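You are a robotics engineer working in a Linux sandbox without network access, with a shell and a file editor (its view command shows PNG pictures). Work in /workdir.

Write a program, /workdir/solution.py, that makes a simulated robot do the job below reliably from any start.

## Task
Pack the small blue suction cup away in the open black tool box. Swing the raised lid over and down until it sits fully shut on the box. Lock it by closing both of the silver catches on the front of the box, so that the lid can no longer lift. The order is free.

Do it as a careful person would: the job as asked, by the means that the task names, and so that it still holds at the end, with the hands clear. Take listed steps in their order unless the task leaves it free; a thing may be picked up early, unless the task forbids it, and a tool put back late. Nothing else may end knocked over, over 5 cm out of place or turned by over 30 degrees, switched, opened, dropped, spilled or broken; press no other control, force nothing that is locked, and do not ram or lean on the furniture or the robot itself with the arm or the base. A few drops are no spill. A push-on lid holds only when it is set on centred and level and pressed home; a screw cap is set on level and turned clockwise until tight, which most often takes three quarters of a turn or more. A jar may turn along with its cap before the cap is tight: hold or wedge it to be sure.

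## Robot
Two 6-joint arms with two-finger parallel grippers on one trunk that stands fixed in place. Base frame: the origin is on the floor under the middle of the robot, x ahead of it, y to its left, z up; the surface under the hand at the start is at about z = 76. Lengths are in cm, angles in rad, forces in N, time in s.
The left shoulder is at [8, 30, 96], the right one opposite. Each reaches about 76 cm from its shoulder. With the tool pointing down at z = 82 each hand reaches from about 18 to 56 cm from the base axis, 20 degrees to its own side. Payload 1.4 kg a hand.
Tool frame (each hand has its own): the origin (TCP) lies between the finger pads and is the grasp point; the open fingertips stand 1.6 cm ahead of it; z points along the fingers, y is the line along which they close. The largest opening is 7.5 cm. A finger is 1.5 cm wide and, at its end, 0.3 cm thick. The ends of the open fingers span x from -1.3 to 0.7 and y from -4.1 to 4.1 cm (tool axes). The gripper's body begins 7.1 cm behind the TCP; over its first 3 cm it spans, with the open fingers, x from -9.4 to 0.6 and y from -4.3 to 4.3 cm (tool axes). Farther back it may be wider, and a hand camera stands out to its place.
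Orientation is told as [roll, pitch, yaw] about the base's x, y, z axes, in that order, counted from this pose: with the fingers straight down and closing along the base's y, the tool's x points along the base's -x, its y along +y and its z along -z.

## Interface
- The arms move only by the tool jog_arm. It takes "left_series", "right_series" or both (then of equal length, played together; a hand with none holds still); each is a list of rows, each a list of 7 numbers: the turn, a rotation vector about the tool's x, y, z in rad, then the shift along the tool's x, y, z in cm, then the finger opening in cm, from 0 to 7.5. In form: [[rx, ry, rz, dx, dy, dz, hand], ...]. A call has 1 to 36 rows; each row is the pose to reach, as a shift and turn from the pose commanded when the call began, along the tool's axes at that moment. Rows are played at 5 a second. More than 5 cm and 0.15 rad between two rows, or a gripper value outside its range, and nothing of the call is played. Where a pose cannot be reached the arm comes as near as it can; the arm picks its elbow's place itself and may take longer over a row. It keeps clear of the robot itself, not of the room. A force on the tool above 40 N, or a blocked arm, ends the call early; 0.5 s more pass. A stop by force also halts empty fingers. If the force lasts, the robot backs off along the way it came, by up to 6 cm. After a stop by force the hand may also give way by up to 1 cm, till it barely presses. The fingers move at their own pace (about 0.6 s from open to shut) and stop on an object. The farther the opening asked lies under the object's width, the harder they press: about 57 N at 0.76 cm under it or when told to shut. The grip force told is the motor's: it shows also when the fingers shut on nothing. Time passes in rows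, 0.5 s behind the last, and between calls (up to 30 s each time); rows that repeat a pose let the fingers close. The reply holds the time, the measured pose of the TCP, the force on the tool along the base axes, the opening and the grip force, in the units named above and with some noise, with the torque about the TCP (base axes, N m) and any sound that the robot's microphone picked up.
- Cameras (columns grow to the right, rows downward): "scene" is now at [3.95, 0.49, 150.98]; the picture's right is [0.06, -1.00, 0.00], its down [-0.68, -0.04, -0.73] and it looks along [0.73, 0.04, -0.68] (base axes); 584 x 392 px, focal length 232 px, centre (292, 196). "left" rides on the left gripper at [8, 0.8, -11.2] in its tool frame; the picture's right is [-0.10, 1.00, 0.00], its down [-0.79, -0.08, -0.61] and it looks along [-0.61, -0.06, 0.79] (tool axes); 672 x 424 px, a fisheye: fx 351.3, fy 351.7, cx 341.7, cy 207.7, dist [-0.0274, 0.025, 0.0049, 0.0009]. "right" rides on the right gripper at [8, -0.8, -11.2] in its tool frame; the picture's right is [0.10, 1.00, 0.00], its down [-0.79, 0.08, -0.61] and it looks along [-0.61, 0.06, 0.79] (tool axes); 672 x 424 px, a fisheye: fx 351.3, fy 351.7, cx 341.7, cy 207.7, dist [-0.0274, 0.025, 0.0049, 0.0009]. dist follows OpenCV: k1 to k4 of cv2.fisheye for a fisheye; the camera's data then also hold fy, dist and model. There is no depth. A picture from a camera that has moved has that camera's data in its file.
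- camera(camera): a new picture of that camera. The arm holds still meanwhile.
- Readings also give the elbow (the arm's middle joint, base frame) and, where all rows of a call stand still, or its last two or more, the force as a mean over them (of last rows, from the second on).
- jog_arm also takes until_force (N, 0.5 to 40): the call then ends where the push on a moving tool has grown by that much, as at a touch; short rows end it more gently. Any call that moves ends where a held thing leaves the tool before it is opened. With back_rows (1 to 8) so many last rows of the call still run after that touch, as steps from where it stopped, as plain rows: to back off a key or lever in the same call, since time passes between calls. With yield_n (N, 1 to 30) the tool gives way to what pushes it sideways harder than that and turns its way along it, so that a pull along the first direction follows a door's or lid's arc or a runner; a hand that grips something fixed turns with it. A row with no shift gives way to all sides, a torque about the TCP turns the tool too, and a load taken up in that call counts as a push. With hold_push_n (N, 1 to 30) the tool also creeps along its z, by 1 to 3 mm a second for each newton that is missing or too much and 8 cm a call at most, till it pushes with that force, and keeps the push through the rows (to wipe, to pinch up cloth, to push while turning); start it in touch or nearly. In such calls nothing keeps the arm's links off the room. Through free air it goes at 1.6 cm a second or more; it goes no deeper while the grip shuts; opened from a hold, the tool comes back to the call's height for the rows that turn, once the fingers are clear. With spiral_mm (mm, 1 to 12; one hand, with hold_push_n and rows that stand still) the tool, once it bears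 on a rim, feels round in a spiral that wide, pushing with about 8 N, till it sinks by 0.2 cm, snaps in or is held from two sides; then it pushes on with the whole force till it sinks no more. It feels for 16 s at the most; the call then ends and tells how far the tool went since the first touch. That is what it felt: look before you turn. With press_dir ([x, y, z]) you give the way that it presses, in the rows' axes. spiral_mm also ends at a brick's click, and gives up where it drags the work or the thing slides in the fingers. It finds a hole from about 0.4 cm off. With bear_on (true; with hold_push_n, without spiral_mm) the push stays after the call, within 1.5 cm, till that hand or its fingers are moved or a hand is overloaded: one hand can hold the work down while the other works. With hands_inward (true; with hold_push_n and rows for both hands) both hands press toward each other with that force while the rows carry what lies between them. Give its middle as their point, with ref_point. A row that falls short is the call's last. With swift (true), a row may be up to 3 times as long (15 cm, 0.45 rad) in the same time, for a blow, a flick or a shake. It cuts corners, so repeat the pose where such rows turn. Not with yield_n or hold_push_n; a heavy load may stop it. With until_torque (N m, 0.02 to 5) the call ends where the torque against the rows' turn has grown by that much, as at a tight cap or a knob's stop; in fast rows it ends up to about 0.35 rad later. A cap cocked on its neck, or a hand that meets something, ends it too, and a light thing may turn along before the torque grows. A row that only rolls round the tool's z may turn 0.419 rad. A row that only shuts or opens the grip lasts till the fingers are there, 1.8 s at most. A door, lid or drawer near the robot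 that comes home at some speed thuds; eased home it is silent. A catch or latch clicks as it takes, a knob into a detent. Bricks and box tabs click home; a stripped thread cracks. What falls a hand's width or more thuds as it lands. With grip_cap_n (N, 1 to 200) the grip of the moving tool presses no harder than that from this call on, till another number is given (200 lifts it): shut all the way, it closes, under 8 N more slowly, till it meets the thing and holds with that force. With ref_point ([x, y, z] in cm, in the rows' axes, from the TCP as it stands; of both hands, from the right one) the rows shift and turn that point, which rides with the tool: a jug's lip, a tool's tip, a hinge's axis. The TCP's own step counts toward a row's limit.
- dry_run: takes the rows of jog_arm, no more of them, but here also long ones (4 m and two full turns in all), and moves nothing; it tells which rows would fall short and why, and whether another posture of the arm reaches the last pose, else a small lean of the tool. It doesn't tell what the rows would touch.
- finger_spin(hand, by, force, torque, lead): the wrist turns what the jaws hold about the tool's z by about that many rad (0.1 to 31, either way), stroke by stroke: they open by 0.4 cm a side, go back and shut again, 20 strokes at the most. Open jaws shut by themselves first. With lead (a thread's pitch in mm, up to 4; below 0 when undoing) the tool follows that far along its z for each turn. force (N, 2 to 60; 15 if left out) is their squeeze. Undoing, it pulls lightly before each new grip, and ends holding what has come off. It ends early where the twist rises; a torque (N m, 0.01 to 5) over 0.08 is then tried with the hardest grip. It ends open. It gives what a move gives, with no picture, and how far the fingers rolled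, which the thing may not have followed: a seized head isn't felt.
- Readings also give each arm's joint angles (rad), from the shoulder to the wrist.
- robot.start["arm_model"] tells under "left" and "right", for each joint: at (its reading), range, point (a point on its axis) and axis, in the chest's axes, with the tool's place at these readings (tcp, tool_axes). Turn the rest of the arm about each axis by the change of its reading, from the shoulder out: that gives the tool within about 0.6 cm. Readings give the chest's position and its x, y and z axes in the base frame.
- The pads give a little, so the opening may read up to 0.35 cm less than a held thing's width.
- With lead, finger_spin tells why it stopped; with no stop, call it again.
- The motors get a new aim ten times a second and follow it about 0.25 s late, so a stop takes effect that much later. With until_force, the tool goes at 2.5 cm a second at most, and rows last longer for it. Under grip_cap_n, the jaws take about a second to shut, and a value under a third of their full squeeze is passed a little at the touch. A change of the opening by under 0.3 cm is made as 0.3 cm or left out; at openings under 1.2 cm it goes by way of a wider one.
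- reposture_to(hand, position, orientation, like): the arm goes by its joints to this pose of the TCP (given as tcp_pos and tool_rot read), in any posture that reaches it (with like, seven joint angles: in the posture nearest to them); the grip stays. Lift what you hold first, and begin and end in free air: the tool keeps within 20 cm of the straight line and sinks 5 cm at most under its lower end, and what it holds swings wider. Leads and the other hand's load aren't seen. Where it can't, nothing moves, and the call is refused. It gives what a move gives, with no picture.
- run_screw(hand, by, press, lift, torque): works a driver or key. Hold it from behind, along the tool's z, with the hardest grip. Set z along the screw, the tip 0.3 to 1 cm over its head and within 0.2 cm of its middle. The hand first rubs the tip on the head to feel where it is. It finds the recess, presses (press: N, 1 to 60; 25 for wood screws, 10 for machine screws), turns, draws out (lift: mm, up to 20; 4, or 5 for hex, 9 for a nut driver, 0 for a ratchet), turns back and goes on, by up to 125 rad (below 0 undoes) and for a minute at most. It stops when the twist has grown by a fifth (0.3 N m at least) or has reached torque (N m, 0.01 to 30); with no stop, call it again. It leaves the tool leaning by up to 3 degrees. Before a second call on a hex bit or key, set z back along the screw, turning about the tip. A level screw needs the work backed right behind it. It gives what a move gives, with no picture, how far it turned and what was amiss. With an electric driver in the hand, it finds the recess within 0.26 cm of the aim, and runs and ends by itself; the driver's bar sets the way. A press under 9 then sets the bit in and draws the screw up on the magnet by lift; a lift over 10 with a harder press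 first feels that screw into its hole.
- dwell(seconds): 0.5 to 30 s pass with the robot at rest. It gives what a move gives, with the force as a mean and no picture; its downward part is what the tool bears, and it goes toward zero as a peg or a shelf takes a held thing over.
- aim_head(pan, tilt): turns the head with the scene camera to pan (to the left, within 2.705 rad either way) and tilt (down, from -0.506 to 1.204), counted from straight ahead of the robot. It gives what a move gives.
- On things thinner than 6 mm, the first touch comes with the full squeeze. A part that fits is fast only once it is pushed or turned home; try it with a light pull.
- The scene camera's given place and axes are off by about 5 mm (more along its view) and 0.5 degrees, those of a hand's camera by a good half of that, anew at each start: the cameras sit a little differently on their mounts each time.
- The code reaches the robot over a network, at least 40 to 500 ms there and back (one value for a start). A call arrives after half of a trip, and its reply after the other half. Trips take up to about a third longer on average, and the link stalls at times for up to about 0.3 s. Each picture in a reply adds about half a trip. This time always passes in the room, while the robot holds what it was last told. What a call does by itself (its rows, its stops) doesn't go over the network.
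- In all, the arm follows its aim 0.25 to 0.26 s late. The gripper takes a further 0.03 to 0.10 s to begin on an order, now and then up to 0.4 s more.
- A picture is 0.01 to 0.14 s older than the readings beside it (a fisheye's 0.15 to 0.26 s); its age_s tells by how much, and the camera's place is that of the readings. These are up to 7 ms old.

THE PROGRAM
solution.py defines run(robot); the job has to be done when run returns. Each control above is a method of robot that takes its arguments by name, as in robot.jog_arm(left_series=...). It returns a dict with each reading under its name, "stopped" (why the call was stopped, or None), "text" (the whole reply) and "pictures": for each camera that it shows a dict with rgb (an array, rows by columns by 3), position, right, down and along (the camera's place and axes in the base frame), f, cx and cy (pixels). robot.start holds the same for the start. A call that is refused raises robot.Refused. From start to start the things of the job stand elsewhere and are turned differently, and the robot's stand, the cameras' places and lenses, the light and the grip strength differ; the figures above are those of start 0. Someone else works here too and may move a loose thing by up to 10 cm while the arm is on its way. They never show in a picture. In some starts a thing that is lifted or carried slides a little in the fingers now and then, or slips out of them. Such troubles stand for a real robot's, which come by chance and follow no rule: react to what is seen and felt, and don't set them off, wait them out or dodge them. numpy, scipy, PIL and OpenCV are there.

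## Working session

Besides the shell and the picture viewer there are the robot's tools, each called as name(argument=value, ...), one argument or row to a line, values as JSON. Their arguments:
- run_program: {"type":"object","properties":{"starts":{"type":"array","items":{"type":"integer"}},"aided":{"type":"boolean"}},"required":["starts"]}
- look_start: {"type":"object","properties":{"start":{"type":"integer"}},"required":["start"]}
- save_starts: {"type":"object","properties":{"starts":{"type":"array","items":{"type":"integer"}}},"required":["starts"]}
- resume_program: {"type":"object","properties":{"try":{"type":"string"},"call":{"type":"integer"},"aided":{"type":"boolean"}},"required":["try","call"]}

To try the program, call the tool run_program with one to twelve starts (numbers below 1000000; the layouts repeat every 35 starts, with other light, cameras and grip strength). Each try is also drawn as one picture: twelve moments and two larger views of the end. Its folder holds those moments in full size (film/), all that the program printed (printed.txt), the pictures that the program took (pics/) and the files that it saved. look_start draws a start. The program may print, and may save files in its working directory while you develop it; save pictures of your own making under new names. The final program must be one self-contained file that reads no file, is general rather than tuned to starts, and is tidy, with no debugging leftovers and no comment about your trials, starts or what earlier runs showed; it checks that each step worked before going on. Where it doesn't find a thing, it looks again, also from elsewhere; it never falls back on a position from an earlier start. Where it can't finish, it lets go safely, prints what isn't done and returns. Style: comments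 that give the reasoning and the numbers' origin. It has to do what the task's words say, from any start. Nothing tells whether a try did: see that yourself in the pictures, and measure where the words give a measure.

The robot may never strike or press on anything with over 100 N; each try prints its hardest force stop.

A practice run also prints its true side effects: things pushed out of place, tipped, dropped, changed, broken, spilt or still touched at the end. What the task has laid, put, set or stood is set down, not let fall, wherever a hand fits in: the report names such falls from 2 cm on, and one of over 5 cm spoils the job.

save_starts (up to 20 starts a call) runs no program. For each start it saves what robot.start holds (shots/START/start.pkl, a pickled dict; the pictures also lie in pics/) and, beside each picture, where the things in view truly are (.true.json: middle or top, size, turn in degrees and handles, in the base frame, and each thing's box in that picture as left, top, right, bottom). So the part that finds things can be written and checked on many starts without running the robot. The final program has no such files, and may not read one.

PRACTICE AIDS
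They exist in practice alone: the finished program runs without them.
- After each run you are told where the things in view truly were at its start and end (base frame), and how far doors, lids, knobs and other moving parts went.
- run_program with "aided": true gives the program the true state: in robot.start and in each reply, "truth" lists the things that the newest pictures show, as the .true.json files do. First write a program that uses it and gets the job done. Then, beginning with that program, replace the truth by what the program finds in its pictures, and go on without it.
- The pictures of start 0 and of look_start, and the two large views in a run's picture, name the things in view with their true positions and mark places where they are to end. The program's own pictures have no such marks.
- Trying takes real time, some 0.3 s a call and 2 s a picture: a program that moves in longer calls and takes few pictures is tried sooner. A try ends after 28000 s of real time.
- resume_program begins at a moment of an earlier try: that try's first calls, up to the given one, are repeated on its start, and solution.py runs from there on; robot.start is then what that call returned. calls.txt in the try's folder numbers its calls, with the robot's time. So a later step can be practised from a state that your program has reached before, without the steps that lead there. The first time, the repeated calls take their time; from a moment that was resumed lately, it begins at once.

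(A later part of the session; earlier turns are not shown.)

run_program(
  starts=[9,12,2,1],
  aided=true,
)

```text
start 9: the program ran to its end; ended at 275 s after 148 calls; force stops 0; side effects: none; picture: runs/012_start9/film.png
truly, at the start (base frame, cm): suction cup middle [44.9, 9.4, 78.1], turned -153.0 degrees; tool box middle [52.0, -5.0, 82.1], turned -180.0 degrees; tool box lid middle [52.0, -22.4, 97.9], turned to 105.0 degrees (shut 0.0, open 105.0); tool box left catch middle [63.2, 8.8, 85.4], turned to 100.0 degrees (shut 0.0, open 100.0); tool box right catch middle [40.8, 8.8, 85.4], turned to 100.0 degrees (shut 0.0, open 100.0); picture frame strut middle [52.5, -67.6, 79.8], turned to 0.0 degrees (shut -88.0, open 0.0); picture frame middle [60.3, -67.6, 81.8], turned 90.0 degrees; warming plate middle [73.5, 55.0, 79.4], turned 90.0 degrees
truly, at the end (base frame, cm): tool box middle [52.0, -5.0, 82.2], turned 180.0 degrees; tool box lid middle [52.0, -4.7, 92.6], turned to -0.0 degrees (shut 0.0, open 105.0); tool box left catch middle [63.2, 6.2, 88.6], turned to 0.0 degrees (shut 0.0, open 100.0); tool box right catch middle [40.8, 6.2, 88.6], turned to 0.0 degrees (shut 0.0, open 100.0); inner frame middle [88.4, -10.8, 76.6], turned -1.0 degrees; back cover middle [88.9, -10.5, 76.1], turned 0.0 degrees; warming plate middle [73.5, 55.0, 79.4], turned 90.0 degrees; magnifying glass middle [89.5, 46.0, 76.9], turned 98.0 degrees; swollen battery middle [102.5, 29.9, 76.4], turned 98.0 degrees; picture frame strut middle [52.5, -67.6, 79.8], turned to 0.0 degrees (shut -88.0, open 0.0); screwdriver swivel cap middle [86.6, -17.5, 77.0], turned to -0.0 degrees (shut 0.0, open 360.0)
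truly, parts that move: tool box lid turns from 0 (shut) to 105 (open) degrees: 105 at the start, -0 to 105 on the way, -0 at the end; tool box left catch turns from 0 (shut) to 100 (open) degrees: 100 at the start, -0 to 100 on the way, 0 at the end; tool box right catch turns from 0 (shut) to 100 (open) degrees: 100 at the start, -0 to 100 on the way, 0 at the end; picture frame strut turns from -88 (shut) to 0 (open) degrees: 0 at the start, 0 to 0 on the way, 0 at the end; screwdriver swivel cap turns from 0 (shut) to 360 (open) degrees: -0 at the start, -0 to -0 on the way, -0 at the end
Stopped: a catch would not close. Not done: close the far catch.

start 12: the program ran to its end; ended at 168 s after 88 calls; force stops 0; side effects: none; picture: runs/012_start12/film.png
truly, at the start (base frame, cm): suction cup middle [60.6, 13.2, 78.1], turned -61.0 degrees; tool box middle [49.4, -3.0, 82.1], turned -178.0 degrees; tool box lid middle [50.0, -20.4, 97.9], turned to 105.0 degrees (shut 0.0, open 105.0); tool box left catch middle [60.1, 11.2, 85.4], turned to 100.0 degrees (shut 0.0, open 100.0); tool box right catch middle [37.7, 10.5, 85.4], turned to 100.0 degrees (shut 0.0, open 100.0); picture frame strut middle [57.5, -67.6, 79.8], turned to 0.0 degrees (shut -88.0, open 0.0)
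truly, at the end (base frame, cm): tool box middle [49.0, -2.1, 82.2], turned -176.0 degrees; tool box lid middle [49.0, -1.8, 92.6], turned to -0.0 degrees (shut 0.0, open 105.0); tool box left catch middle [59.5, 9.8, 88.6], turned to 0.1 degrees (shut 0.0, open 100.0); tool box right catch middle [37.2, 8.4, 88.6], turned to 0.0 degrees (shut 0.0, open 100.0); warming plate middle [78.5, 55.0, 79.4], turned 90.0 degrees
truly, parts that move: tool box lid turns from 0 (shut) to 105 (open) degrees: 105 at the start, -0 to 105 on the way, -0 at the end; tool box left catch turns from 0 (shut) to 100 (open) degrees: 100 at the start, 0.1 to 100 on the way, 0.1 at the end; tool box right catch turns from 0 (shut) to 100 (open) degrees: 100 at the start, 0 to 100 on the way, 0 at the end; picture frame strut turns from -88 (shut) to 0 (open) degrees: 0 at the start, 0 to 0 on the way, 0 at the end; screwdriver swivel cap turns from 0 (shut) to 360 (open) degrees: -0 at the start, -0 to -0 on the way, -0 at the end

start 2: the program ran to its end; ended at 200 s after 110 calls; force stops 0; side effects: none; picture: runs/012_start2/film.png
truly, at the start (base frame, cm): suction cup middle [60.2, 14.0, 78.1], turned 13.0 degrees; tool box middle [61.6, -12.7, 82.1], turned -177.0 degrees; tool box lid middle [62.5, -30.1, 97.9], turned to 105.0 degrees (shut 0.0, open 105.0); tool box left catch middle [72.1, 1.7, 85.4], turned to 100.0 degrees (shut 0.0, open 100.0); tool box right catch middle [49.7, 0.6, 85.4], turned to 100.0 degrees (shut 0.0, open 100.0)
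truly, at the end (base frame, cm): tool box middle [61.2, -12.5, 82.2], turned -175.0 degrees; tool box lid middle [61.2, -12.1, 92.6], turned to -0.0 degrees (shut 0.0, open 105.0); tool box left catch middle [71.4, -0.4, 88.6], turned to 0.0 degrees (shut 0.0, open 100.0); tool box right catch middle [49.1, -2.2, 88.6], turned to 0.0 degrees (shut 0.0, open 100.0); inner frame middle [98.4, -10.8, 76.6], turned -1.0 degrees; back cover middle [98.9, -10.5, 76.1], turned 0.0 degrees; picture frame strut middle [62.5, -67.6, 79.8], turned to 0.0 degrees (shut -88.0, open 0.0); screwdriver swivel cap middle [96.6, -17.5, 77.0], turned to -0.0 degrees (shut 0.0, open 360.0); picture frame middle [70.3, -67.6, 81.8], turned 90.0 degrees; precision screwdriver middle [93.6, -22.8, 77.0], turned 60.0 degrees
truly, parts that move: tool box lid turns from 0 (shut) to 105 (open) degrees: 105 at the start, -0 to 105 on the way, -0 at the end; tool box left catch turns from 0 (shut) to 100 (open) degrees: 100 at the start, -0 to 100 on the way, 0 at the end; tool box right catch turns from 0 (shut) to 100 (open) degrees: 100 at the start, 0 to 100 on the way, 0 at the end; picture frame strut turns from -88 (shut) to 0 (open) degrees: 0 at the start, 0 to 0 on the way, 0 at the end; screwdriver swivel cap turns from 0 (shut) to 360 (open) degrees: -0 at the start, -0 to -0 on the way, -0 at the end

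start 1: the program ran to its end; ended at 172 s after 92 calls; force stops 0; side effects: none; picture: runs/012_start1/film.png
truly, at the start (base frame, cm): suction cup middle [66.2, 9.9, 78.1], turned -54.0 degrees; tool box middle [62.0, -10.0, 82.1], turned -180.0 degrees; tool box lid middle [62.0, -27.4, 97.9], turned to 105.0 degrees (shut 0.0, open 105.0); tool box left catch middle [73.2, 3.8, 85.4], turned to 100.0 degrees (shut 0.0, open 100.0); tool box right catch middle [50.8, 3.8, 85.4], turned to 100.0 degrees (shut 0.0, open 100.0); picture frame strut middle [62.5, -72.6, 79.8], turned to 0.0 degrees (shut -88.0, open 0.0)
truly, at the end (base frame, cm): tool box middle [62.0, -9.9, 82.2], turned 180.0 degrees; tool box lid middle [62.0, -9.6, 92.6], turned to -0.0 degrees (shut 0.0, open 105.0); tool box left catch middle [73.3, 1.3, 88.6], turned to 0.0 degrees (shut 0.0, open 100.0); tool box right catch middle [50.9, 1.3, 88.6], turned to 0.0 degrees (shut 0.0, open 100.0); inner frame middle [98.4, -15.8, 76.6], turned -1.0 degrees; back cover middle [98.9, -15.5, 76.1], turned 0.0 degrees; warming plate middle [83.5, 50.0, 79.4], turned 90.0 degrees; magnifying glass middle [99.5, 41.0, 76.9], turned 98.0 degrees; screwdriver swivel cap middle [96.6, -22.5, 77.0], turned to -0.0 degrees (shut 0.0, open 360.0); swollen battery middle [112.5, 24.9, 76.4], turned 98.0 degrees; picture frame strut middle [62.5, -72.6, 79.8], turned to 0.0 degrees (shut -88.0, open 0.0); precision screwdriver middle [93.6, -27.8, 77.0], turned 60.0 degrees
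truly, parts that move: tool box lid turns from 0 (shut) to 105 (open) degrees: 105 at the start, -0 to 105 on the way, -0 at the end; tool box left catch turns from 0 (shut) to 100 (open) degrees: 100 at the start, -0 to 100 on the way, 0 at the end; tool box right catch turns from 0 (shut) to 100 (open) degrees: 100 at the start, 0 to 100 on the way, 0 at the end; picture frame strut turns from -88 (shut) to 0 (open) degrees: 0 at the start, 0 to 0 on the way, 0 at the end; screwdriver swivel cap turns from 0 (shut) to 360 (open) degrees: -0 at the start, -0 to -0 on the way, -0 at the end
```

```bash
cd /workdir; ls; ls dev; wc -l dev/s*.py; cat runs/012_start9/notes.txt
```

```text
dev
mont.py
pics
runs
shots
solution.py
start0
tab.py
F.pkl
M.pkl
a.txt
b.txt
data.py
dbg.py
dbg2.py
e1.py
e2.py
e3.py
e4.py
e4lib.py
e5.py
lib.py
lib0.py
mk.sh
p1_geom.py
p2_hand.py
p3_cam.py
p4_edge.py
plan0.py
s1_geom.py
s2_plan.py
s3_old.py
s3_see.py
s4_hand.py
s5_job.py
show.py
t10.py
t11.py
t12.py
t4.py
t5.py
t6.py
t7.py
t8.py
t9.py
v1.py
v10.py
v11.py
v2.py
v3.py
v4.py
v5.py
v6.py
v7.py
v8.py
v9.py
  165 dev/s1_geom.py
  188 dev/s2_plan.py
  337 dev/s3_old.py
  358 dev/s3_see.py
  221 dev/s4_hand.py
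  324 dev/s5_job.py
   16 dev/show.py
 1609 total
2 survey 105.00 [52.56 -4.58] -0.48 354 0.75 None [125.  21.  22.]
6 survey 105.00 [52.5 -4.6] -0.08 385 0.77 0.17 [143.  19.  21. 140.]
9 look [ 0.04 -1.24 -0.4 ] [1.09 0.84 0.14] 259 0.79
9 cup ([45.32 10.46 80.16] None) | [52.0,-5.0,82.1] [44.9,9.4,78.1] 105.0 100.0 100.0
9 grasp plan 55 3.24 | [52.0,-5.0,82.1] [44.9,9.4,78.1] 105.0 100.0 100.0
12 look [-0.29 -0.1  -0.2 ] [ 0.04 -0.85  0.23] 153 0.71
12 cup ([45.58 10.29 79.9 ] None) | [52.0,-5.0,82.1] [44.9,9.4,78.1] 105.0 100.0 100.0
18 look [ 0.45 -0.04  0.12] [0.04 0.4  0.15] 103 0.70
18 cup ([45.55 10.27 80.02] None) | [52.0,-5.0,82.1] [44.9,9.4,78.1] 105.0 100.0 100.0
22 grasp | [52.0,-5.0,82.1] [44.9,9.4,78.1] 105.0 100.0 100.0
23 gripped 1.41 | [52.0,-5.0,82.1] [44.6,9.5,78.1] 105.0 100.0 100.0
25 lifted 1.41 None | [52.0,-5.0,82.1] [46.2,16.5,82.4] 105.0 100.0 100.0
25 place plan 1.83 | [52.0,-5.0,82.1] [46.2,16.5,82.4] 105.0 100.0 100.0
28 survey 105.00 [52.45 -4.8 ] -0.04 288 0.76 0.39 [104.  13.   9. 103.]
30 placed 1.41 | [52.0,-5.0,82.2] [51.8,-4.6,78.6] 105.0 100.0 100.0
34 cup ([52.67 -4.54 80.86] None) | [52.0,-5.0,82.2] [51.7,-4.6,78.5] 105.0 100.0 100.0
39 look [-0.15  0.16 -0.44] [-0.08  0.24 -0.27] 260 0.79
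44 look [0.64 0.23 0.04] [-0.38  0.03 -0.78] 192 0.74
46 survey 105.00 [52.57 -4.8 ] -0.00 322 0.77 0.38 [120.  19.  86. 117.]
49 pushed | [52.0,-5.0,82.2] [51.7,-4.6,78.5] 64.7 100.0 100.0
51 tipped | [52.0,-5.0,82.2] [51.7,-4.6,78.5] 52.1 100.0 100.0
53 low | [52.0,-5.0,82.2] [51.7,-4.6,78.5] 4.9 100.0 100.0
54 lower | [52.0,-5.0,82.2] [51.7,-4.6,78.5] 2.4 100.0 100.0
55   !  ['heard: thud']  
57 down | [52.0,-4.9,82.2] [51.7,-4.5,78.5] -0.0 100.0 100.0
59 survey 0.00 [52.69 -4.53] 0.25 240 0.75 0.33 [ 85.  71.  -7.  83.  24. -12. -29.  22.]
59 catch plan 6.03 | [52.0,-4.9,82.2] [51.7,-4.5,78.5] -0.0 100.0 100.0
63 look [-0.35 -0.08 -0.38] [-0.19 -0.35  0.89] 92 0.59
65 survey 0.00 [53.   -4.57] 0.27 240 0.75 0.52 [84. -8. 75. 81.]
68 look [-0.06  0.21 -0.97] [0.62 0.36 0.84] 215 0.76
68 catch plan 6.15 | [52.0,-4.9,82.2] [51.7,-4.5,78.5] -0.0 100.0 100.0
74 swing False 0.52 | [52.0,-4.9,82.2] [51.7,-4.5,78.5] -0.0 83.6 100.0
75 swing False 0.29 | [52.0,-4.9,82.2] [51.7,-4.5,78.5] -0.0 56.7 100.0
76 swing False 0.26 | [52.0,-4.9,82.2] [51.7,-4.5,78.5] -0.0 20.7 100.0
77   !  ['heard: click']  
77 swing True 0.46 | [52.0,-5.0,82.2] [51.7,-4.5,78.5] -0.0 -0.0 100.0
80 look [-0.19  0.2  -0.81] [-0.78 -0.93  0.11] 79 0.64
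80 angle 0 75.00 23 0.45
80 catch plan 3.37 | [52.0,-5.0,82.2] [51.7,-4.5,78.5] -0.0 0.0 100.0
83 look [ 1.08 -0.28 -0.04] [-0.08 -0.29  0.38] 89 0.80
83 catch plan 3.33 | [52.0,-5.0,82.2] [51.7,-4.5,78.5] -0.0 0.0 100.0
87 swing False 0.80 | [52.0,-5.0,82.2] [51.7,-4.5,78.5] -0.0 0.0 94.7
88 swing False 0.42 | [52.0,-5.0,82.2] [51.7,-4.5,78.5] -0.0 0.0 73.9
89 swing False 0.34 | [52.0,-5.0,82.2] [51.7,-4.5,78.5] -0.0 0.0 46.0
90 swing False 0.11 | [52.0,-5.0,82.2] [51.7,-4.5,78.5] -0.0 0.0 14.8
91   !  ['heard: click']  
91 swing True 0.30 | [52.0,-5.0,82.2] [51.7,-4.5,78.5] -0.0 0.0 -0.0
94 look [-0.13  0.16  0.13] [-0.05  0.26 -0.28] 86 0.69
94 angle 1 80.00 14 0.67
94 catch plan 3.00 | [52.0,-5.0,82.2] [51.7,-4.5,78.5] -0.0 0.0 0.0
97 look [0.54 0.56 0.69] [ 0.22  0.62 -0.45] 89 0.38
99 survey 0.00 [53.28 -4.54] 0.20 240 0.67 0.77 [64. 47.  1. 65.]
102 look [-0.39  0.44  0.47] [ 0.73  0.64 -0.24] 211 0.58
104 survey 0.00 [53.37 -4.52] 0.28 240 0.67 0.87 [64. -1. 55. 62.]
107 look [-0.25 -0.26  0.52] [ 0.72  0.3  -0.15] 208 0.63
107 catch plan 2.96 | [52.0,-5.0,82.2] [51.7,-4.5,78.5] -0.0 0.0 0.0
110 swing False 1.06 | [52.0,-5.0,82.2] [51.7,-4.5,78.5] -0.0 0.0 0.0
111 swing False 0.09 | [52.0,-5.0,82.2] [51.7,-4.5,78.5] -0.0 0.0 0.0
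112 swing False 0.44 | [52.0,-5.0,82.2] [51.7,-4.5,78.5] -0.0 0.0 0.0
113 swing False 0.17 | [52.0,-5.0,82.2] [51.7,-4.5,78.5] -0.0 0.0 0.0
114 swing False 0.48 | [52.0,-5.0,82.2] [51.7,-4.5,78.5] -0.0 0.0 -0.0
117 look [ 2.09  0.81 -0.31] [-0.36 -0.65  0.57] 123 0.72
117 angle 1 85.00 18 0.70
117 catch plan 3.03 | [52.0,-5.0,82.2] [51.7,-4.5,78.5] -0.0 0.0 -0.0
120 look [-0.22 -0.06  0.26] [-0.14  0.35 -0.17] 117 0.63
120 catch plan 3.04 | [52.0,-5.0,82.2] [51.7,-4.5,78.5] -0.0 0.0 -0.0
126 swing False 0.27 | [52.0,-5.0,82.2] [51.7,-4.5,78.5] -0.0 0.0 -0.0
127 swing False 0.30 | [52.0,-5.0,82.2] [51.7,-4.5,78.5] -0.0 0.0 -0.0
128 swing False 0.25 | [52.0,-5.0,82.2] [51.7,-4.5,78.5] -0.0 0.0 -0.0
129 swing False 0.33 | [52.0,-5.0,82.2] [51.7,-4.5,78.5] -0.0 0.0 -0.0
130 swing False 0.23 | [52.0,-5.0,82.2] [51.7,-4.5,78.5] -0.0 0.0 -0.0
133 look [-0.18  0.71 -0.44] [ 0.07 -0.   -0.17] 93 0.74
133 angle 1 25.00 17 0.53
133 catch plan 3.06 | [52.0,-5.0,82.2] [51.7,-4.5,78.5] -0.0 0.0 0.0
136 look [ 1.49  0.15 -0.29] [ 0.04 -0.08  0.48] 99 0.74
136 catch plan 3.07 | [52.0,-5.0,82.2] [51.7,-4.5,78.5] -0.0 0.0 0.0
139 swing False 1.34 | [52.0,-5.0,82.2] [51.7,-4.5,78.5] -0.0 0.0 0.0
140 swing False 0.15 | [52.0,-5.0,82.2] [51.7,-4.5,78.5] -0.0 0.0 0.0
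141 swing False 0.24 | [52.0,-5.0,82.2] [51.7,-4.5,78.5] -0.0 0.0 0.0
142 swing False 0.18 | [52.0,-5.0,82.2] [51.7,-4.5,78.5] -0.0 0.0 0.0
143 swing False 0.25 | [52.0,-5.0,82.2] [51.7,-4.5,78.5] -0.0 0.0 -0.0
146 look [ 2.2  -0.09  0.55] [-0.15 -0.46 -0.08] 93 0.71
146 angle 1 85.00 18 0.65
148 end | [52.0,-5.0,82.2] [51.7,-4.5,78.5] -0.0 0.0 0.0
```

```bash
cd /workdir; cat dev/s5_job.py
```

```text
# ---------------------------------------------------------------------------
# The job
# ---------------------------------------------------------------------------

# Head aims (pan, tilt in rad): the middle of the table, then each side of it.
HEAD_AIMS = [(0.0, 0.85), (0.4, 0.8), (-0.4, 0.8)]
# Views of the left hand: a point in the box's frame, and the tool's heading and tilt.
FRONT_VIEW = ([-2, 12, 10], -45, 40)
SEARCH_VIEWS = [([-4, 22, 4], -20, 30), ([-3, 0, 6], -30, 25), ([-12, 14, 4], -80, 45),
                ([10, 14, 4], -55, 50), ([-8, 34, 4], 20, 25), ([-24, 10, 4], -80, 25)]
# The lid's centre of mass passes over its hinge at about 68 degrees; from there on it falls by
# itself. So the left fingers wait at 62, and the right ones push well past that as the left give way.
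PUSH_ANGLES = np.array([128.0, 115, 105, 95, 85, 78, 71, 64, 57])
SUPPORT_ANGLES = np.array([62.0, 62, 55, 48, 40, 30, 20, 12, 6, 3, 1.5, 0.5, 0.5, 0.5])
SUPPORT_DEPTHS = np.array([-4.0] + [2.5] * 8 + [2, 1.5, 0.5, -2.5, -6])


class Job:
    """The steps of the job, and what is known about the things on the table."""

    def __init__(self, robot):
        self.robot, self.left, self.right = robot, Hand(robot, "left"), Hand(robot, "right")
        self.box, self.cup, self.grasp_path = None, None, None
        self.lid, self.catches = LID_OPEN, [CATCH_OPEN, CATCH_OPEN]

    def box_solids(self):
        body = self.box.walls() if self.lid else self.box.body()
        return body + self.box.lid(self.lid) + self.box.flaps(self.catches)

    def around(self, hand):
        """The obstacles of a hand, but for the table and the cup."""
        return self.box_solids() + ROOM + (self.right if hand is self.left else self.left).solids()

    def travel(self, hand, goal):
        """Go to a posture, unless the load is lost on the way. If held up, look whether the box has moved."""
        for _ in range(2):
            cup = self.cup.solids() if self.cup and not len(hand.load) else []
            if hand.travel(goal, self.around(hand) + TABLE_TOP + cup) or hand.lost_load():
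                return
            self.survey()
        raise Trouble(f"the {hand.side} arm finds no free way")

    # -- Looking ------------------------------------------------------------

    def survey(self, lids=None):
        """Find the box anew with the scene camera, as someone may have moved it. Returns the matched picture.

        lids are the angles that the lid may have, if that is in doubt.
        """
        for pan, tilt in HEAD_AIMS:
            reply = self.robot.aim_head(pan=pan, tilt=tilt)
            sight = Sight(self.robot.camera(camera="scene")["pictures"]["scene"])
            for hand in (self.left, self.right):
                hand.read(reply)
                sight.cover_arm(hand.poses())
            fits = [(lid, *fit_box(sight, guess, lid, self.catches)) for lid in lids or [self.lid]
                    for guess in search_box(sight, lid, self.catches) + ([self.box] if self.box else [])]
            lid, box, matched, fit = max(fits, key=lambda entry: merit(entry[3]))
            dbg('survey', lid, box.origin[:2], box.yaw, len(fit), fit.mean(), self.box and box.apart(self.box), np.array([merit(f[3]) for f in fits]).round())
            if len(fit) > 60 and fit.mean() > GOOD_FIT:
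                self.lid = lid
                # The left arm is matched to the estimate in use, so a change within this fit's noise is left out.
                if self.box is None or box.apart(self.box) > 1.5:
                    self.box = box
                    self.left.chain.doubt[6:8, 6:8] += np.eye(2)
                return matched
        raise Trouble("the tool box is not to be seen")

    def look(self):
        """A picture from the left hand, and whether it shows the box where expected. If so, the arm's error is measured."""
        hand = self.left
        picture = hand.take_picture()
        sight, tcp = hand.corrected(picture), hand.poses().tcp[0]
        slopes = hand.chain.error_map(hand.joints)
        doubt = slopes @ hand.chain.doubt @ slopes.T + np.diag([0.02] * 3 + [0.4] * 3) ** 2
        outline = box_outline(self.box, self.lid, self.catches)
        twist = fit_outline(sight, outline, tcp, doubt, (45, 20, 10, 6))
        fit = agreement(sight.moved(twist, tcp), outline)
        matched = len(fit) > 50 and fit.mean() > GOOD_FIT
        dbg('look', np.degrees(twist[:3]), twist[3:], len(fit), len(fit) and fit.mean())
        if matched:
            hand.chain.learn(hand.joints, twist)
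        return hand.corrected(picture), matched

    def go_to_view(self, point, heading, tilt):
        """Bring a point of the box's frame into the left camera's view, 30 cm from the lens and clear of the fingers."""
        path, _ = plan_view(self.left, self.box.at(point), tool_axes(self.box.yaw + heading, tilt),
                            np.array([-5.0, 0, 17]), self.around(self.left) + TABLE_TOP)
        self.travel(self.left, path[0])

    def match_arm(self):
        """Measure the left arm's error against the front of the box."""
        point, heading, tilt = FRONT_VIEW
        for swing in (0, -15, 15):
            self.go_to_view(point, heading + swing, tilt)
            sight, matched = self.look()
            if matched:
                return sight
            self.survey()
        raise Trouble("the left hand's camera cannot make out the tool box")

    def cup_in(self, sight):
        cup = find_cup(sight, self.box, self.box_solids())
        dbg('cup', cup and (cup.knob, cup.heading))
        return cup

    def search_cup(self):
        """Find the cup with the left hand's camera, beginning where the scene camera points."""
        self.cup = guess_cup(self.survey(), self.box)
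        views = [(self.box.local(self.cup.knob), heading_of(self.cup.knob) - 15, 35)] if self.cup else []
        cup = self.cup_in(self.match_arm())
        for view in views + SEARCH_VIEWS:
            if cup is None:
                self.go_to_view(*view)
                cup = self.cup_in(self.look()[0])
        if cup is None:
            raise Trouble("the suction cup is not to be seen")
        self.cup = cup

    # -- The cup ------------------------------------------------------------

    def pack_cup(self):
        self.cup = guess_cup(self.survey(), self.box)
        self.park_right()
        for _ in range(8):
            self.search_cup()
            if self.box.holds(self.cup.knob) or (self.pick_cup() and self.place_cup()):
                self.cup = None
                return
        raise Trouble("the suction cup would not go into the box")

    def park_right(self):
        """Bring the right hand behind the lid, out of the left one's way. Returns its path for tipping the lid."""
        path, _ = plan_push(self.right, self.box, PUSH_ANGLES, self.box.body() + ROOM + TABLE_TOP)
        self.travel(self.right, path[0])
        self.right.grip(0.0, grip_cap_n=20)
        return path

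    def pick_cup(self):
        """Take the cup by its knob. False if it was not where expected or did not come along."""
        hand, solids = self.left, self.around(self.left)
        plans = []
        # The tilt must also suit the way down into the box. Beyond 55 degrees the camera would touch the table.
        for tilt in (0, 15, 30, 40, 48, 55):
            path, cost = plan_grasp(hand, self.cup, tilt, solids)
            plans.append((cost + plan_place(hand, self.box, self.cup, path[-1], solids)[1], tilt, path))
        cost, tilt, path = min(plans, key=lambda plan: plan[0])
        dbg('grasp plan', tilt, cost)
        # A cost of 60 means a miss of about 1 cm, or no room at all.
        if cost > 60:
            raise Trouble("the suction cup is out of the hand's reach")
        hand.opening = GRASP_OPENING
        self.travel(hand, path[0])
        # Look from 10 and from 3.5 cm. If the cup has been moved, the grasp is planned afresh.
        for knot, way_on, slack in ((0, slice(1, 3), 2.5), (2, slice(3, 4), 1.5)):
            cup = self.cup_in(self.look()[0])
            if cup is None or np.linalg.norm(cup.knob - self.cup.knob) > slack:
                hand.follow(path[knot::-1], 1.5)
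                return False
            self.cup = cup
            path, _ = plan_grasp(hand, cup, tilt, solids, path)
            hand.follow(path[way_on], 1.0)
            hand.settle(path[way_on][-1], 0.2)
        self.grasp_path = np.vstack([path[:-1], hand.joints])
        dbg('grasp')
        # 25 N is far more than its weight needs, and leaves a reserve against slipping.
        hand.grip(0.0, grip_cap_n=25)
        held = hand.poses()
        hand.load = load_of(self.cup, held.tcp[0], held.axes[0])
        dbg('gripped', hand.width)
        # Anything wider than the knob is not the cup, and must not be pulled.
        if hand.lost_load() or hand.width > 2 * KNOB_RADIUS + 0.3:
            self.let_go()
        hand.follow(path[-2::-1], 1.5)
        dbg('lifted', hand.width, dbg_pic(hand))
        if hand.lost_load():
            self.let_go()
        return len(hand.load) > 0

    def let_go(self):
        self.left.load = NO_SPHERES
        self.left.grip(GRASP_OPENING)

    def place_cup(self):
        """Stand the held cup in the box. True once it is seen in there."""
        hand, planned_for = self.left, None
        # Look once more from above the box, in case it was moved while the arm was on its way.
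        while planned_for is not self.box and not hand.lost_load():
            planned_for = self.box
            path, cost = plan_place(hand, self.box, self.cup, self.grasp_path[-1], self.around(hand))
            dbg('place plan', cost)
            self.travel(hand, path[0])
            self.survey()
        if hand.lost_load():
            self.let_go()
            return False
        hand.follow(path[1:-1], 1.5)
        hand.follow(path[-1:], 0.6)
        hand.settle(path[-1], 0.4)
        dbg('placed', hand.width)
        self.let_go()
        hand.follow(path[-2:1:-1], 1.5)
        self.cup = self.cup_in(hand.corrected(hand.take_picture()))
        hand.follow(path[1::-1], 1.5)
        return self.cup is not None and self.box.holds(self.cup.knob)

    # -- The lid ------------------------------------------------------------

    def shut_lid(self):
        self.left.grip(0.0)
        for _ in range(4):
            self.match_arm()
            self.lower_lid()
            self.survey([0.0, LID_OPEN])
            if self.lid == 0:
                return
        raise Trouble("the lid would not come down")

    def lower_lid(self):
        """The right hand tips the lid onto the left fingers, which let it down and slide out from under it."""
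        left, right = self.left, self.right

        def support_path():
            solids = self.box.flaps(self.catches) + ROOM + TABLE_TOP
            return plan_support(left, self.box, SUPPORT_ANGLES, SUPPORT_DEPTHS, solids)[0]

        push = self.park_right()
        self.travel(left, support_path()[0])
        self.look()
        planned_for = self.box
        self.survey()
        if self.box is not planned_for:
            return
        support = support_path()
        left.follow(support[1:2], 1.5)
        left.settle(support[1], 0.3)
        right.follow(push[1:-2], 1.0)
        right.follow(push[-2:-1], 0.5)
        dbg('pushed')
        left.follow(support[2:4], 1.0)
        right.follow(push[-1:], 0.5)
        dbg('tipped')
        left.follow(support[4:8], 1.0)
        left.follow(support[8:11], 0.6)
        dbg('low')
        # Drawn out at 1.5 cm a second, the tapered fingers let the lid sink to within 6 mm of the rim.
        left.follow(support[11:12], 0.3)
        dbg('lower')
        left.follow(support[12:13], 0.3)
        left.follow(support[13:], 1.5)
        right.follow(push[-2::-1])
        dbg('down')

    # -- The catches --------------------------------------------------------

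    def close_catch(self, which):
        hand = self.left
        for _ in range(4):
            self.travel(hand, self.catch_path(which)[-1])
            if not self.look()[1]:
                self.survey()
                self.match_arm()
            path = self.catch_path(which)
            self.travel(hand, path[0])
            hand.follow(path[1:3], 1.0)
            hand.settle(path[2], 0.3)
            # Each short stretch makes up for the lag of the one before. Near the end the flap snaps home.
            clicked = False
            for stretch in (path[3:5], path[5:7], path[7:9], path[9:11], path[11:12]):
                if not clicked:
                    clicked = "click" in hand.follow(stretch, 0.5)["text"]
                    dbg('swing', clicked, hand.miss(stretch[-1]))
            hand.follow(path[-1:], 1.5)
            before, self.catches[which] = self.catches[which], 0.0
            angle = self.open_angle(self.look()[0], which)
            if clicked and angle is None:
                return
            self.catches[which] = before if angle is None else angle
        raise Trouble("a catch would not close")

    def catch_path(self, which):
        solids = self.box.flap(1 - which, self.catches[1 - which]) + ROOM + TABLE_TOP + self.right.solids()
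        path, cost = plan_catch(self.left, self.box, which, self.catches[which], solids)
        dbg('catch plan', cost)
        return path

    def open_angle(self, sight, which):
        """The angle at which a flap is seen to stand open, or None. Under 25 degrees it would have snapped shut."""
        def fit_at(angle):
            catches = [angle if part == which else known for part, known in enumerate(self.catches)]
            return agreement(sight, box_outline(self.box, self.lid, catches), which)
        angle = max(np.arange(25, CATCH_OPEN + 1, 5), key=lambda angle: merit(fit_at(angle)))
        fit = fit_at(angle)
        dbg('angle', which, angle, len(fit), len(fit) and fit.mean())
        return angle if len(fit) > 8 and fit.mean() > GOOD_FIT else None

    # -- The end ------------------------------------------------------------

    def stand_clear(self):
        """Put the cup back if it is still held, and draw both hands away from everything."""
        if len(self.left.load):
            self.travel(self.left, self.grasp_path[0])
            self.left.follow(self.grasp_path[1:], 1.0)
            self.let_go()
            self.left.follow(self.grasp_path[-2::-1], 1.5)
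        for hand in (self.left, self.right):
            self.travel(hand, plan_clearing(hand, self.around(hand) + TABLE_TOP)[0][0])


def run(robot):
    job = Job(robot)
    steps = [("pack the suction cup", job.pack_cup), ("shut the lid", job.shut_lid),
             ("close the near catch", lambda: job.close_catch(0)), ("close the far catch", lambda: job.close_catch(1))]
    try:
        while steps:
            steps[0][1]()
            steps.pop(0)
    except (Trouble, robot.Refused) as trouble:
        print(f"Stopped: {trouble}. Not done: {', '.join(name for name, _ in steps)}.")
    try:
        if job.box:
            job.stand_clear()
    except (Trouble, robot.Refused) as trouble:
        print(f"Not done: moving the hands clear ({trouble}).")
```

```bash
cd /workdir; cat dev/s1_geom.py dev/s2_plan.py
```

```text
"""Pack the suction cup into the tool box, ease the lid shut and lock both catches.

The left hand packs the cup, carries the lid's weight on its way down and
closes the catches. The right hand tips the lid over and then holds the box.
The scene camera finds the box. The left hand's camera measures that arm's
error against the box and guides the fingers to the cup and the catches.

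Lengths are in cm. Joint angles are in rad, all other angles in degrees.
"""
import copy

import cv2
import numpy as np
from scipy.spatial.transform import Rotation

# ---------------------------------------------------------------------------
# Geometry
# ---------------------------------------------------------------------------

# From the robot's data sheet.
TABLE = 76.0
OPEN = 7.5
TIP = np.array([0.0, 0.0, 1.6])
FINGERS_DOWN = np.diag([-1.0, 1.0, -1.0])
UP = np.array([0.0, 0.0, 1.0])
NO_SPHERES = np.zeros((0, 4))

# The tool box, measured in camera pictures. Its frame stands on the table
# under its middle: x along the hinge, y toward the catches, z up.
HALF_LENGTH, HALF_WIDTH, RIM, FLOOR = 19.9, 10.1, 12.3, 0.6
CORNER = 1.4
HINGE = np.array([0.0, -10.6, 12.4])
LID_BACK, LID_REACH, LID_DEPTH = 0.35, 20.65, 5.55
LID_OPEN = 105.0
CATCH_X, CATCH_Y, CATCH_Z = (-11.2, 11.2), 11.1, 9.9
FLAP_LENGTH, FLAP_HALF = 5.1, 1.95
CATCH_OPEN = 100.0

# The suction cup, measured likewise. The knob's height is that of its middle.
DISC_RADIUS, STEM_RADIUS, KNOB_RADIUS, KNOB_HEIGHT = 1.9, 0.45, 1.1, 3.8
# This leaves 1.4 cm on either side of the knob, three times the error of a near look.
GRASP_OPENING = 5.0


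class Trouble(Exception):
    """A step could not be done; the text says why."""


def turn(vector):
    return Rotation.from_rotvec(np.asarray(vector, float)).as_matrix()


def turn_of(matrix):
    return Rotation.from_matrix(matrix).as_rotvec()


def about_x(degrees):
    return turn(np.radians(degrees)[..., None] * [1.0, 0.0, 0.0])


def about_z(degrees):
    return turn(np.radians(degrees) * UP)


def unit(v):
    v = np.asarray(v, float)
    return v / np.linalg.norm(v, axis=-1, keepdims=True)


def tool_axes(heading, tilt, roll=0.0):
    """The tool tilted from straight down toward a heading, then rolled about its fingers."""
    return about_z(heading) @ turn([0, -np.radians(tilt), 0]) @ FINGERS_DOWN @ about_z(roll)


def block(centre, axes, half):
    """An obstacle. Centre and axes may hold one entry for each knot of a path."""
    return np.asarray(centre, float), np.asarray(axes, float), np.asarray(half, float)


class Box:
    """Where the tool box stands, and its parts as obstacles."""

    def __init__(self, x, y, yaw):
        self.origin, self.yaw, self.axes = np.array([x, y, TABLE]), yaw, about_z(yaw)

    def at(self, point):
        return self.origin + np.asarray(point, float) @ self.axes.T

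    def local(self, point):
        return (np.asarray(point, float) - self.origin) @ self.axes

    def apart(self, other):
        """How far the ends of the box lie from those of another estimate."""
        ends = [[-HALF_LENGTH, 0, 0], [HALF_LENGTH, 0, 0]]
        return np.linalg.norm(self.at(ends) - other.at(ends), axis=1).max()

    def holds(self, point):
        x, y, z = self.local(point)
        return abs(x) < HALF_LENGTH and abs(y) < HALF_WIDTH and z < RIM

    def lid_axes(self, angle):
        return self.axes @ about_x(angle)

    def on_lid(self, angle, point):
        """A point of the lid: y runs from the hinge to the front, z from its rim to its top."""
        return self.at(HINGE) + self.lid_axes(angle) @ np.asarray(point, float)

    def flap_axes(self, angle):
        return self.axes @ about_x(-np.asarray(angle, float))

    def on_flap(self, which, angle, point):
        """A point of a catch's flap: z runs from its pivot to its end, y out of its outer face."""
        return self.at([CATCH_X[which], CATCH_Y, CATCH_Z]) + self.flap_axes(angle) @ np.asarray(point, float)

    def body(self):
        return [block(self.at([0, 0, RIM / 2]), self.axes, [HALF_LENGTH, HALF_WIDTH, RIM / 2])]

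    def walls(self):
        z = RIM / 2
        return ([block(self.at([0, s * (HALF_WIDTH - 0.2), z]), self.axes, [HALF_LENGTH, 0.2, z]) for s in (-1, 1)]
                + [block(self.at([s * (HALF_LENGTH - 0.2), 0, z]), self.axes, [0.2, HALF_WIDTH, z]) for s in (-1, 1)])

    def lid(self, angle):
        """The lid's shell and the carrying handle on top of it."""
        half, axes = np.array([HALF_LENGTH, LID_REACH / 2, LID_DEPTH / 2]), self.lid_axes(angle)
        return [block(self.on_lid(angle, half * [0, 1, 1]), axes, half),
                block(self.on_lid(angle, [0, LID_REACH / 2, LID_DEPTH + 1.2]), axes, [8.5, 1.2, 1.2])]

    def flap(self, which, angle):
        return [block(self.on_flap(which, angle, [0, 0, FLAP_LENGTH / 2]), self.flap_axes(angle),
                      [FLAP_HALF, 0.4, FLAP_LENGTH / 2])]

    def flaps(self, angles):
        return self.flap(0, angles[0]) + self.flap(1, angles[1])


class Cup:
    """The suction cup: standing on its disc (heading None), or lying with its knob toward a heading."""

    def __init__(self, knob, heading=None):
        self.knob, self.heading = np.asarray(knob, float), heading
        # Lying, it rests on the rims of disc and knob, so its axis slopes down by 13 degrees.
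        self.axis = UP if heading is None else about_z(heading) @ [0.974, 0.0, -0.225]
        self.knob_height = KNOB_HEIGHT if heading is None else KNOB_RADIUS
        self.base = self.knob - KNOB_HEIGHT * self.axis

    def over_table(self):
        return self.knob[2] - self.knob_height - TABLE

    def spheres(self):
        return np.array([[*(self.base + h * self.axis), r] for h, r in ((1.2, 1.9), (3.5, 1.2))])

    def solids(self):
        return [block(self.base + 2.1 * self.axis, np.eye(3), [2.1] * 3)]


TABLE_TOP = [block([100, 0, TABLE - 20], np.eye(3), [75, 150, 20])]
# The robot's own mounting plate and head pole, and a low keep-out zone over
# each far side of the table, where other people's things lie.
ROOM = [block([-5, 0, 87], np.eye(3), [17, 44, 5]),
        block([-3, 0, 125], np.eye(3), [6, 6, 35]),
        block([95, 70, TABLE], np.eye(3), [30, 33, 7]),
        block([80, -75, TABLE], np.eye(3), [33, 34, 11])]


# ---------------------------------------------------------------------------
# Arm model and path planning
# ---------------------------------------------------------------------------

def hand_spheres(*openings):
    """Spheres (x, y, z, radius in tool axes) that fill the gripper at each opening, after its data sheet and pictures."""
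    finger = np.array([(-0.1, 0.15, 1.1, 0.5), (-0.3, 0.2, 0.0, 0.8), (-0.3, 0.3, -1.6, 0.9), (-1.6, 0.2, -2.1, 0.8),
                       (-0.6, 0.6, -3.5, 1.2), (-3.0, 0.3, -3.9, 1.0), (-0.7, 1.3, -5.4, 1.4),
                       (-3.0, 0.9, -5.6, 1.4), (-5.3, 0.5, -5.9, 1.2), (-8.3, 0.4, -6.6, 1.1)])
    finger = np.vstack([finger + [0, opening / 2, 0, 0] for opening in openings])
    rail = [(x, y, -8.0, 1.5) for x in (-0.9, -4.4, -7.9) for y in (-3.0, 0.0, 3.0)]
    wrist = [(-7.6, 0, -10.2, 2.0), (-4.4, 0, -11.5, 3.1), (-4.4, 0, -16.0, 3.3)]
    camera = [(0.5, 0, -11.5, 1.3), (3.0, 0, -11.8, 1.3), (5.5, 0, -12.0, 1.3), (8.5, 0, -11.8, 2.3)]
    return np.vstack([finger, finger * [1, -1, 1, 1], rail, wrist, camera])


class Chain:
    """An arm's kinematics, with an estimate of how far the real arm is off its readings."""

    def __init__(self, start, side):
        model = start["arm_model"][side]
        chest, axes = np.array(start["chest position"]), np.array(start["chest axes"])
        self.used = [i for i, axis in enumerate(model["axis"]) if np.any(axis)]
        self.at = np.array(model["at"])[self.used]
        self.points = np.array(model["point"])[self.used] @ axes + chest
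        self.cross = [np.cross(np.eye(3), a) for a in unit(np.array(model["axis"])[self.used] @ axes)]
        self.tcp = np.array(model["tcp"]) @ axes + chest
        self.tool = Rotation.from_matrix((np.array(model["tool_axes"]) @ axes).T).as_matrix()
        # Stay off the joints' ends, and off the stretched elbow and the folded
        # wrist, where the robot could pick another posture than the planned one.
        self.low, self.high = (np.array(model["range"])[self.used] + [0.1, -0.1]).T
        self.low[2], self.low[4], self.high[4] = 0.55, 0.35, np.pi - 0.35
        # Six joint offsets and a shift. Their spread makes up the stated
        # 2 to 6 degrees, most of it in the soft wrist.
        self.error = np.zeros(9)
        self.doubt = np.diag([0.015, 0.02, 0.025, 0.04, 0.04, 0.04, 0.5, 0.5, 0.3]) ** 2

    def as_read(self, joints):
        """TCP, tool axes and joint centres for rows of joint readings."""
        axes, shift, points = np.tile(np.eye(3), (len(joints), 1, 1)), np.zeros((len(joints), 3)), []
        for i, (point, k) in enumerate(zip(self.points, self.cross)):
            points.append(axes @ point + shift)
            angle = (joints[:, i] - self.at[i])[:, None, None]
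            axes = axes @ (np.eye(3) + np.sin(angle) * k + (1 - np.cos(angle)) * (k @ k))
            shift = points[-1] - axes @ point
        return axes @ self.tcp + shift, axes @ self.tool, np.stack(points, 1)

    def real(self, joints):
        tcp, axes, points = self.as_read(joints + self.error[:6])
        return tcp + self.error[6:], axes, points + self.error[6:]

    def error_map(self, joints):
        """How the error terms turn (rad) and shift the tool in this posture."""
        tcp, axes, _ = self.as_read(joints + np.vstack([np.zeros(6), 1e-4 * np.eye(6)]))
        by_joint = np.c_[turn_of(axes[1:] @ axes[0].T), tcp[1:] - tcp[0]].T / 1e-4
        return np.c_[by_joint, np.eye(6)[:, 3:]]

    def learn(self, joints, twist):
        """Kalman step on a measured twist of the tool, which is good to 0.6 degrees and 1.5 mm."""
        slopes = self.error_map(joints)
        spread = slopes @ self.doubt @ slopes.T + np.diag([0.01] * 3 + [0.15] * 3) ** 2
        gain = self.doubt @ slopes.T @ np.linalg.inv(spread)
        self.error += gain @ twist
        # The error changes with posture and load, so it is never known for good.
        self.doubt += np.diag([0.004] * 6 + [0.6] * 3) ** 2 - gain @ slopes @ self.doubt


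class Poses:
    """Real poses of an arm for rows of joint angles; knot tells each row's place in its path."""

    def __init__(self, chain, joints, spheres, knot=None):
        self.joints = np.atleast_2d(joints)
        self.knot = np.arange(len(self.joints)) if knot is None else knot
        self.tcp, self.axes, self.links = chain.real(self.joints)
        self.x, self.y, self.z = self.axes.transpose(2, 0, 1)
        share = np.linspace(0, 1, 6)[None, :, None]
        forearm = [self.links[:, 2:3] * (1 - share) + self.links[:, 3:4] * share, self.links[:, 4:5]]
        hand = self.tcp[:, None] + spheres[:, :3] @ self.axes.transpose(0, 2, 1)
        self.centres = np.concatenate([hand] + forearm, 1)
        self.radii = np.r_[spheres[:, 3], [4.0] * 7]
        self.behind = np.r_[np.linalg.norm((spheres[:, :3] - TIP) * [1, 0, 1], axis=1), [30.0] * 7]

    def point(self, offset):
        return self.tcp + self.axes @ np.asarray(offset, float)

    def gaps(self, solids):
        """Each sphere's distance from the nearest of the solids."""
        nearest = np.inf
        for centre, axes, half in solids:
            if centre.ndim == 2:
                centre, axes = centre[self.knot][:, None], axes[self.knot]
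            d = np.abs((self.centres - centre) @ axes) - half
            nearest = np.minimum(nearest, np.linalg.norm(np.maximum(d, 0), axis=-1) + np.minimum(d.max(-1), 0))
        return nearest - self.radii

    def crowding(self, solids, margin=3.0, at_tip=None):
        """Penalties for coming nearer than the margin, steep within the arm's own error of 1.2 cm.

        With at_tip the margin tapers to that value at the fingertips, for work in touch.
        """
        wanted = margin if at_tip is None else np.minimum(margin, at_tip + 0.3 * self.behind)
        gaps = self.gaps(solids)
        return np.c_[0.4 * np.maximum(0, wanted - gaps), 1.5 * np.maximum(0, np.minimum(wanted, 1.2) - gaps)]


def optimise(chain, guess, spheres, wishes, smooth=3.0, begin=None, rounds=40):
    """Levenberg-Marquardt over a joint path: least squares of wishes(poses) and of the steps between knots."""
    path = np.array(guess, float)
    count = len(path)
    knots = np.arange(count)
    steps = smooth * np.kron(np.diff(np.eye(count + 1), axis=0)[int(begin is None):, 1:], np.eye(6))
    anchor = np.zeros(len(steps))
    if begin is not None:
        anchor[:6] = smooth * begin

    def residuals(joints, knot):
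        beyond = joints - np.clip(joints, chain.low, chain.high)
        return np.column_stack(wishes(Poses(chain, joints, spheres, knot)) + [40 * beyond])

    def cost_of(joints):
        return (residuals(joints, knots) ** 2).sum() + ((steps @ joints.ravel() - anchor) ** 2).sum()

    nudges = np.vstack([np.zeros(6), 1e-4 * np.eye(6)])
    cost, damping = cost_of(path), 10.0
    for _ in range(rounds):
        r = residuals((path[:, None] + nudges).reshape(-1, 6), np.repeat(knots, 7)).reshape(count, 7, -1)
        slopes = (r[:, 1:] - r[:, :1]) / 1e-4
        normal = steps.T @ steps
        for k in knots:
            normal[6 * k:6 * k + 6, 6 * k:6 * k + 6] += slopes[k] @ slopes[k].T
        gradient = steps.T @ (steps @ path.ravel() - anchor) + np.einsum("kim,km->ki", slopes, r[:, 0]).ravel()
        for _ in range(8):
            trial = path - np.linalg.solve(normal + damping * np.eye(6 * count), gradient).reshape(count, 6)
            gain = cost - cost_of(trial)
            if gain > 0:
                break
            damping *= 5
        else:
            break
        path, cost, damping = trial, cost - gain, max(damping / 4, 0.02)
        if gain < 2e-3:
            break
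    return path, cost


def reach(chain, tcp, axes, guess=None):
    """Joint angles that come as near as they can to a pose, obstacles aside."""
    def wishes(p):
        return [p.tcp - tcp, 10 * (p.axes - axes).reshape(-1, 9)]
    return optimise(chain, [chain.at if guess is None else guess], NO_SPHERES, wishes, rounds=25)[0][0]


def best_path(chain, seeds, count, spheres, wishes, smooth=3.0):
    """The cheapest of the paths that grow from some seed postures, with its cost."""
    return min((optimise(chain, np.tile(seed, (count, 1)), spheres, wishes, smooth) for seed in seeds),
               key=lambda result: result[1])


def subdivided(path, pace):
    return np.vstack([np.linspace(a, b, 2 + int(np.abs(b - a).max() / pace))[1:] for a, b in zip(path, path[1:])])


def route(chain, begin, goal, spheres, solids):
    """A path through free air, or None. Random detours get the optimiser round the box and its lid."""
    count = int(np.clip(np.abs(goal - begin).max() / 0.07, 8, 22))
    share = np.linspace(0, 1, count + 1)[1:, None]
    detours = np.random.default_rng(0).normal(size=(150, 1, 6)) * np.linspace(0, 0.7, 150)[:, None, None]
    guesses = np.clip(begin + (goal - begin) * share + detours * np.sin(np.pi * share), chain.low, chain.high)
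    crowding = Poses(chain, guesses.reshape(-1, 6), spheres).crowding(solids).reshape(len(guesses), -1)
    order = np.argsort((crowding ** 2).sum(1) + 40 * (detours ** 2).sum((1, 2)))

    def wishes(p):
        return [p.crowding(solids, 3.5), 100 * (p.knot == count - 1)[:, None] * (p.joints - goal)]

    # A path cannot keep more distance than its two ends have.
    at_ends = Poses(chain, [begin, goal], spheres).gaps(solids).min()
    best, best_gap = None, min(0.5, at_ends - 0.5)
    for guess in guesses[order[:5]]:
        path = optimise(chain, guess, spheres, wishes, 12.0, begin)[0]
        path[-1] = goal
        gap = Poses(chain, subdivided(np.vstack([begin, path]), 0.03), spheres).gaps(solids).min()
        if gap > best_gap:
            best, best_gap = path, gap
        if gap > min(1.8, at_ends - 0.2):
            break
    return best
```

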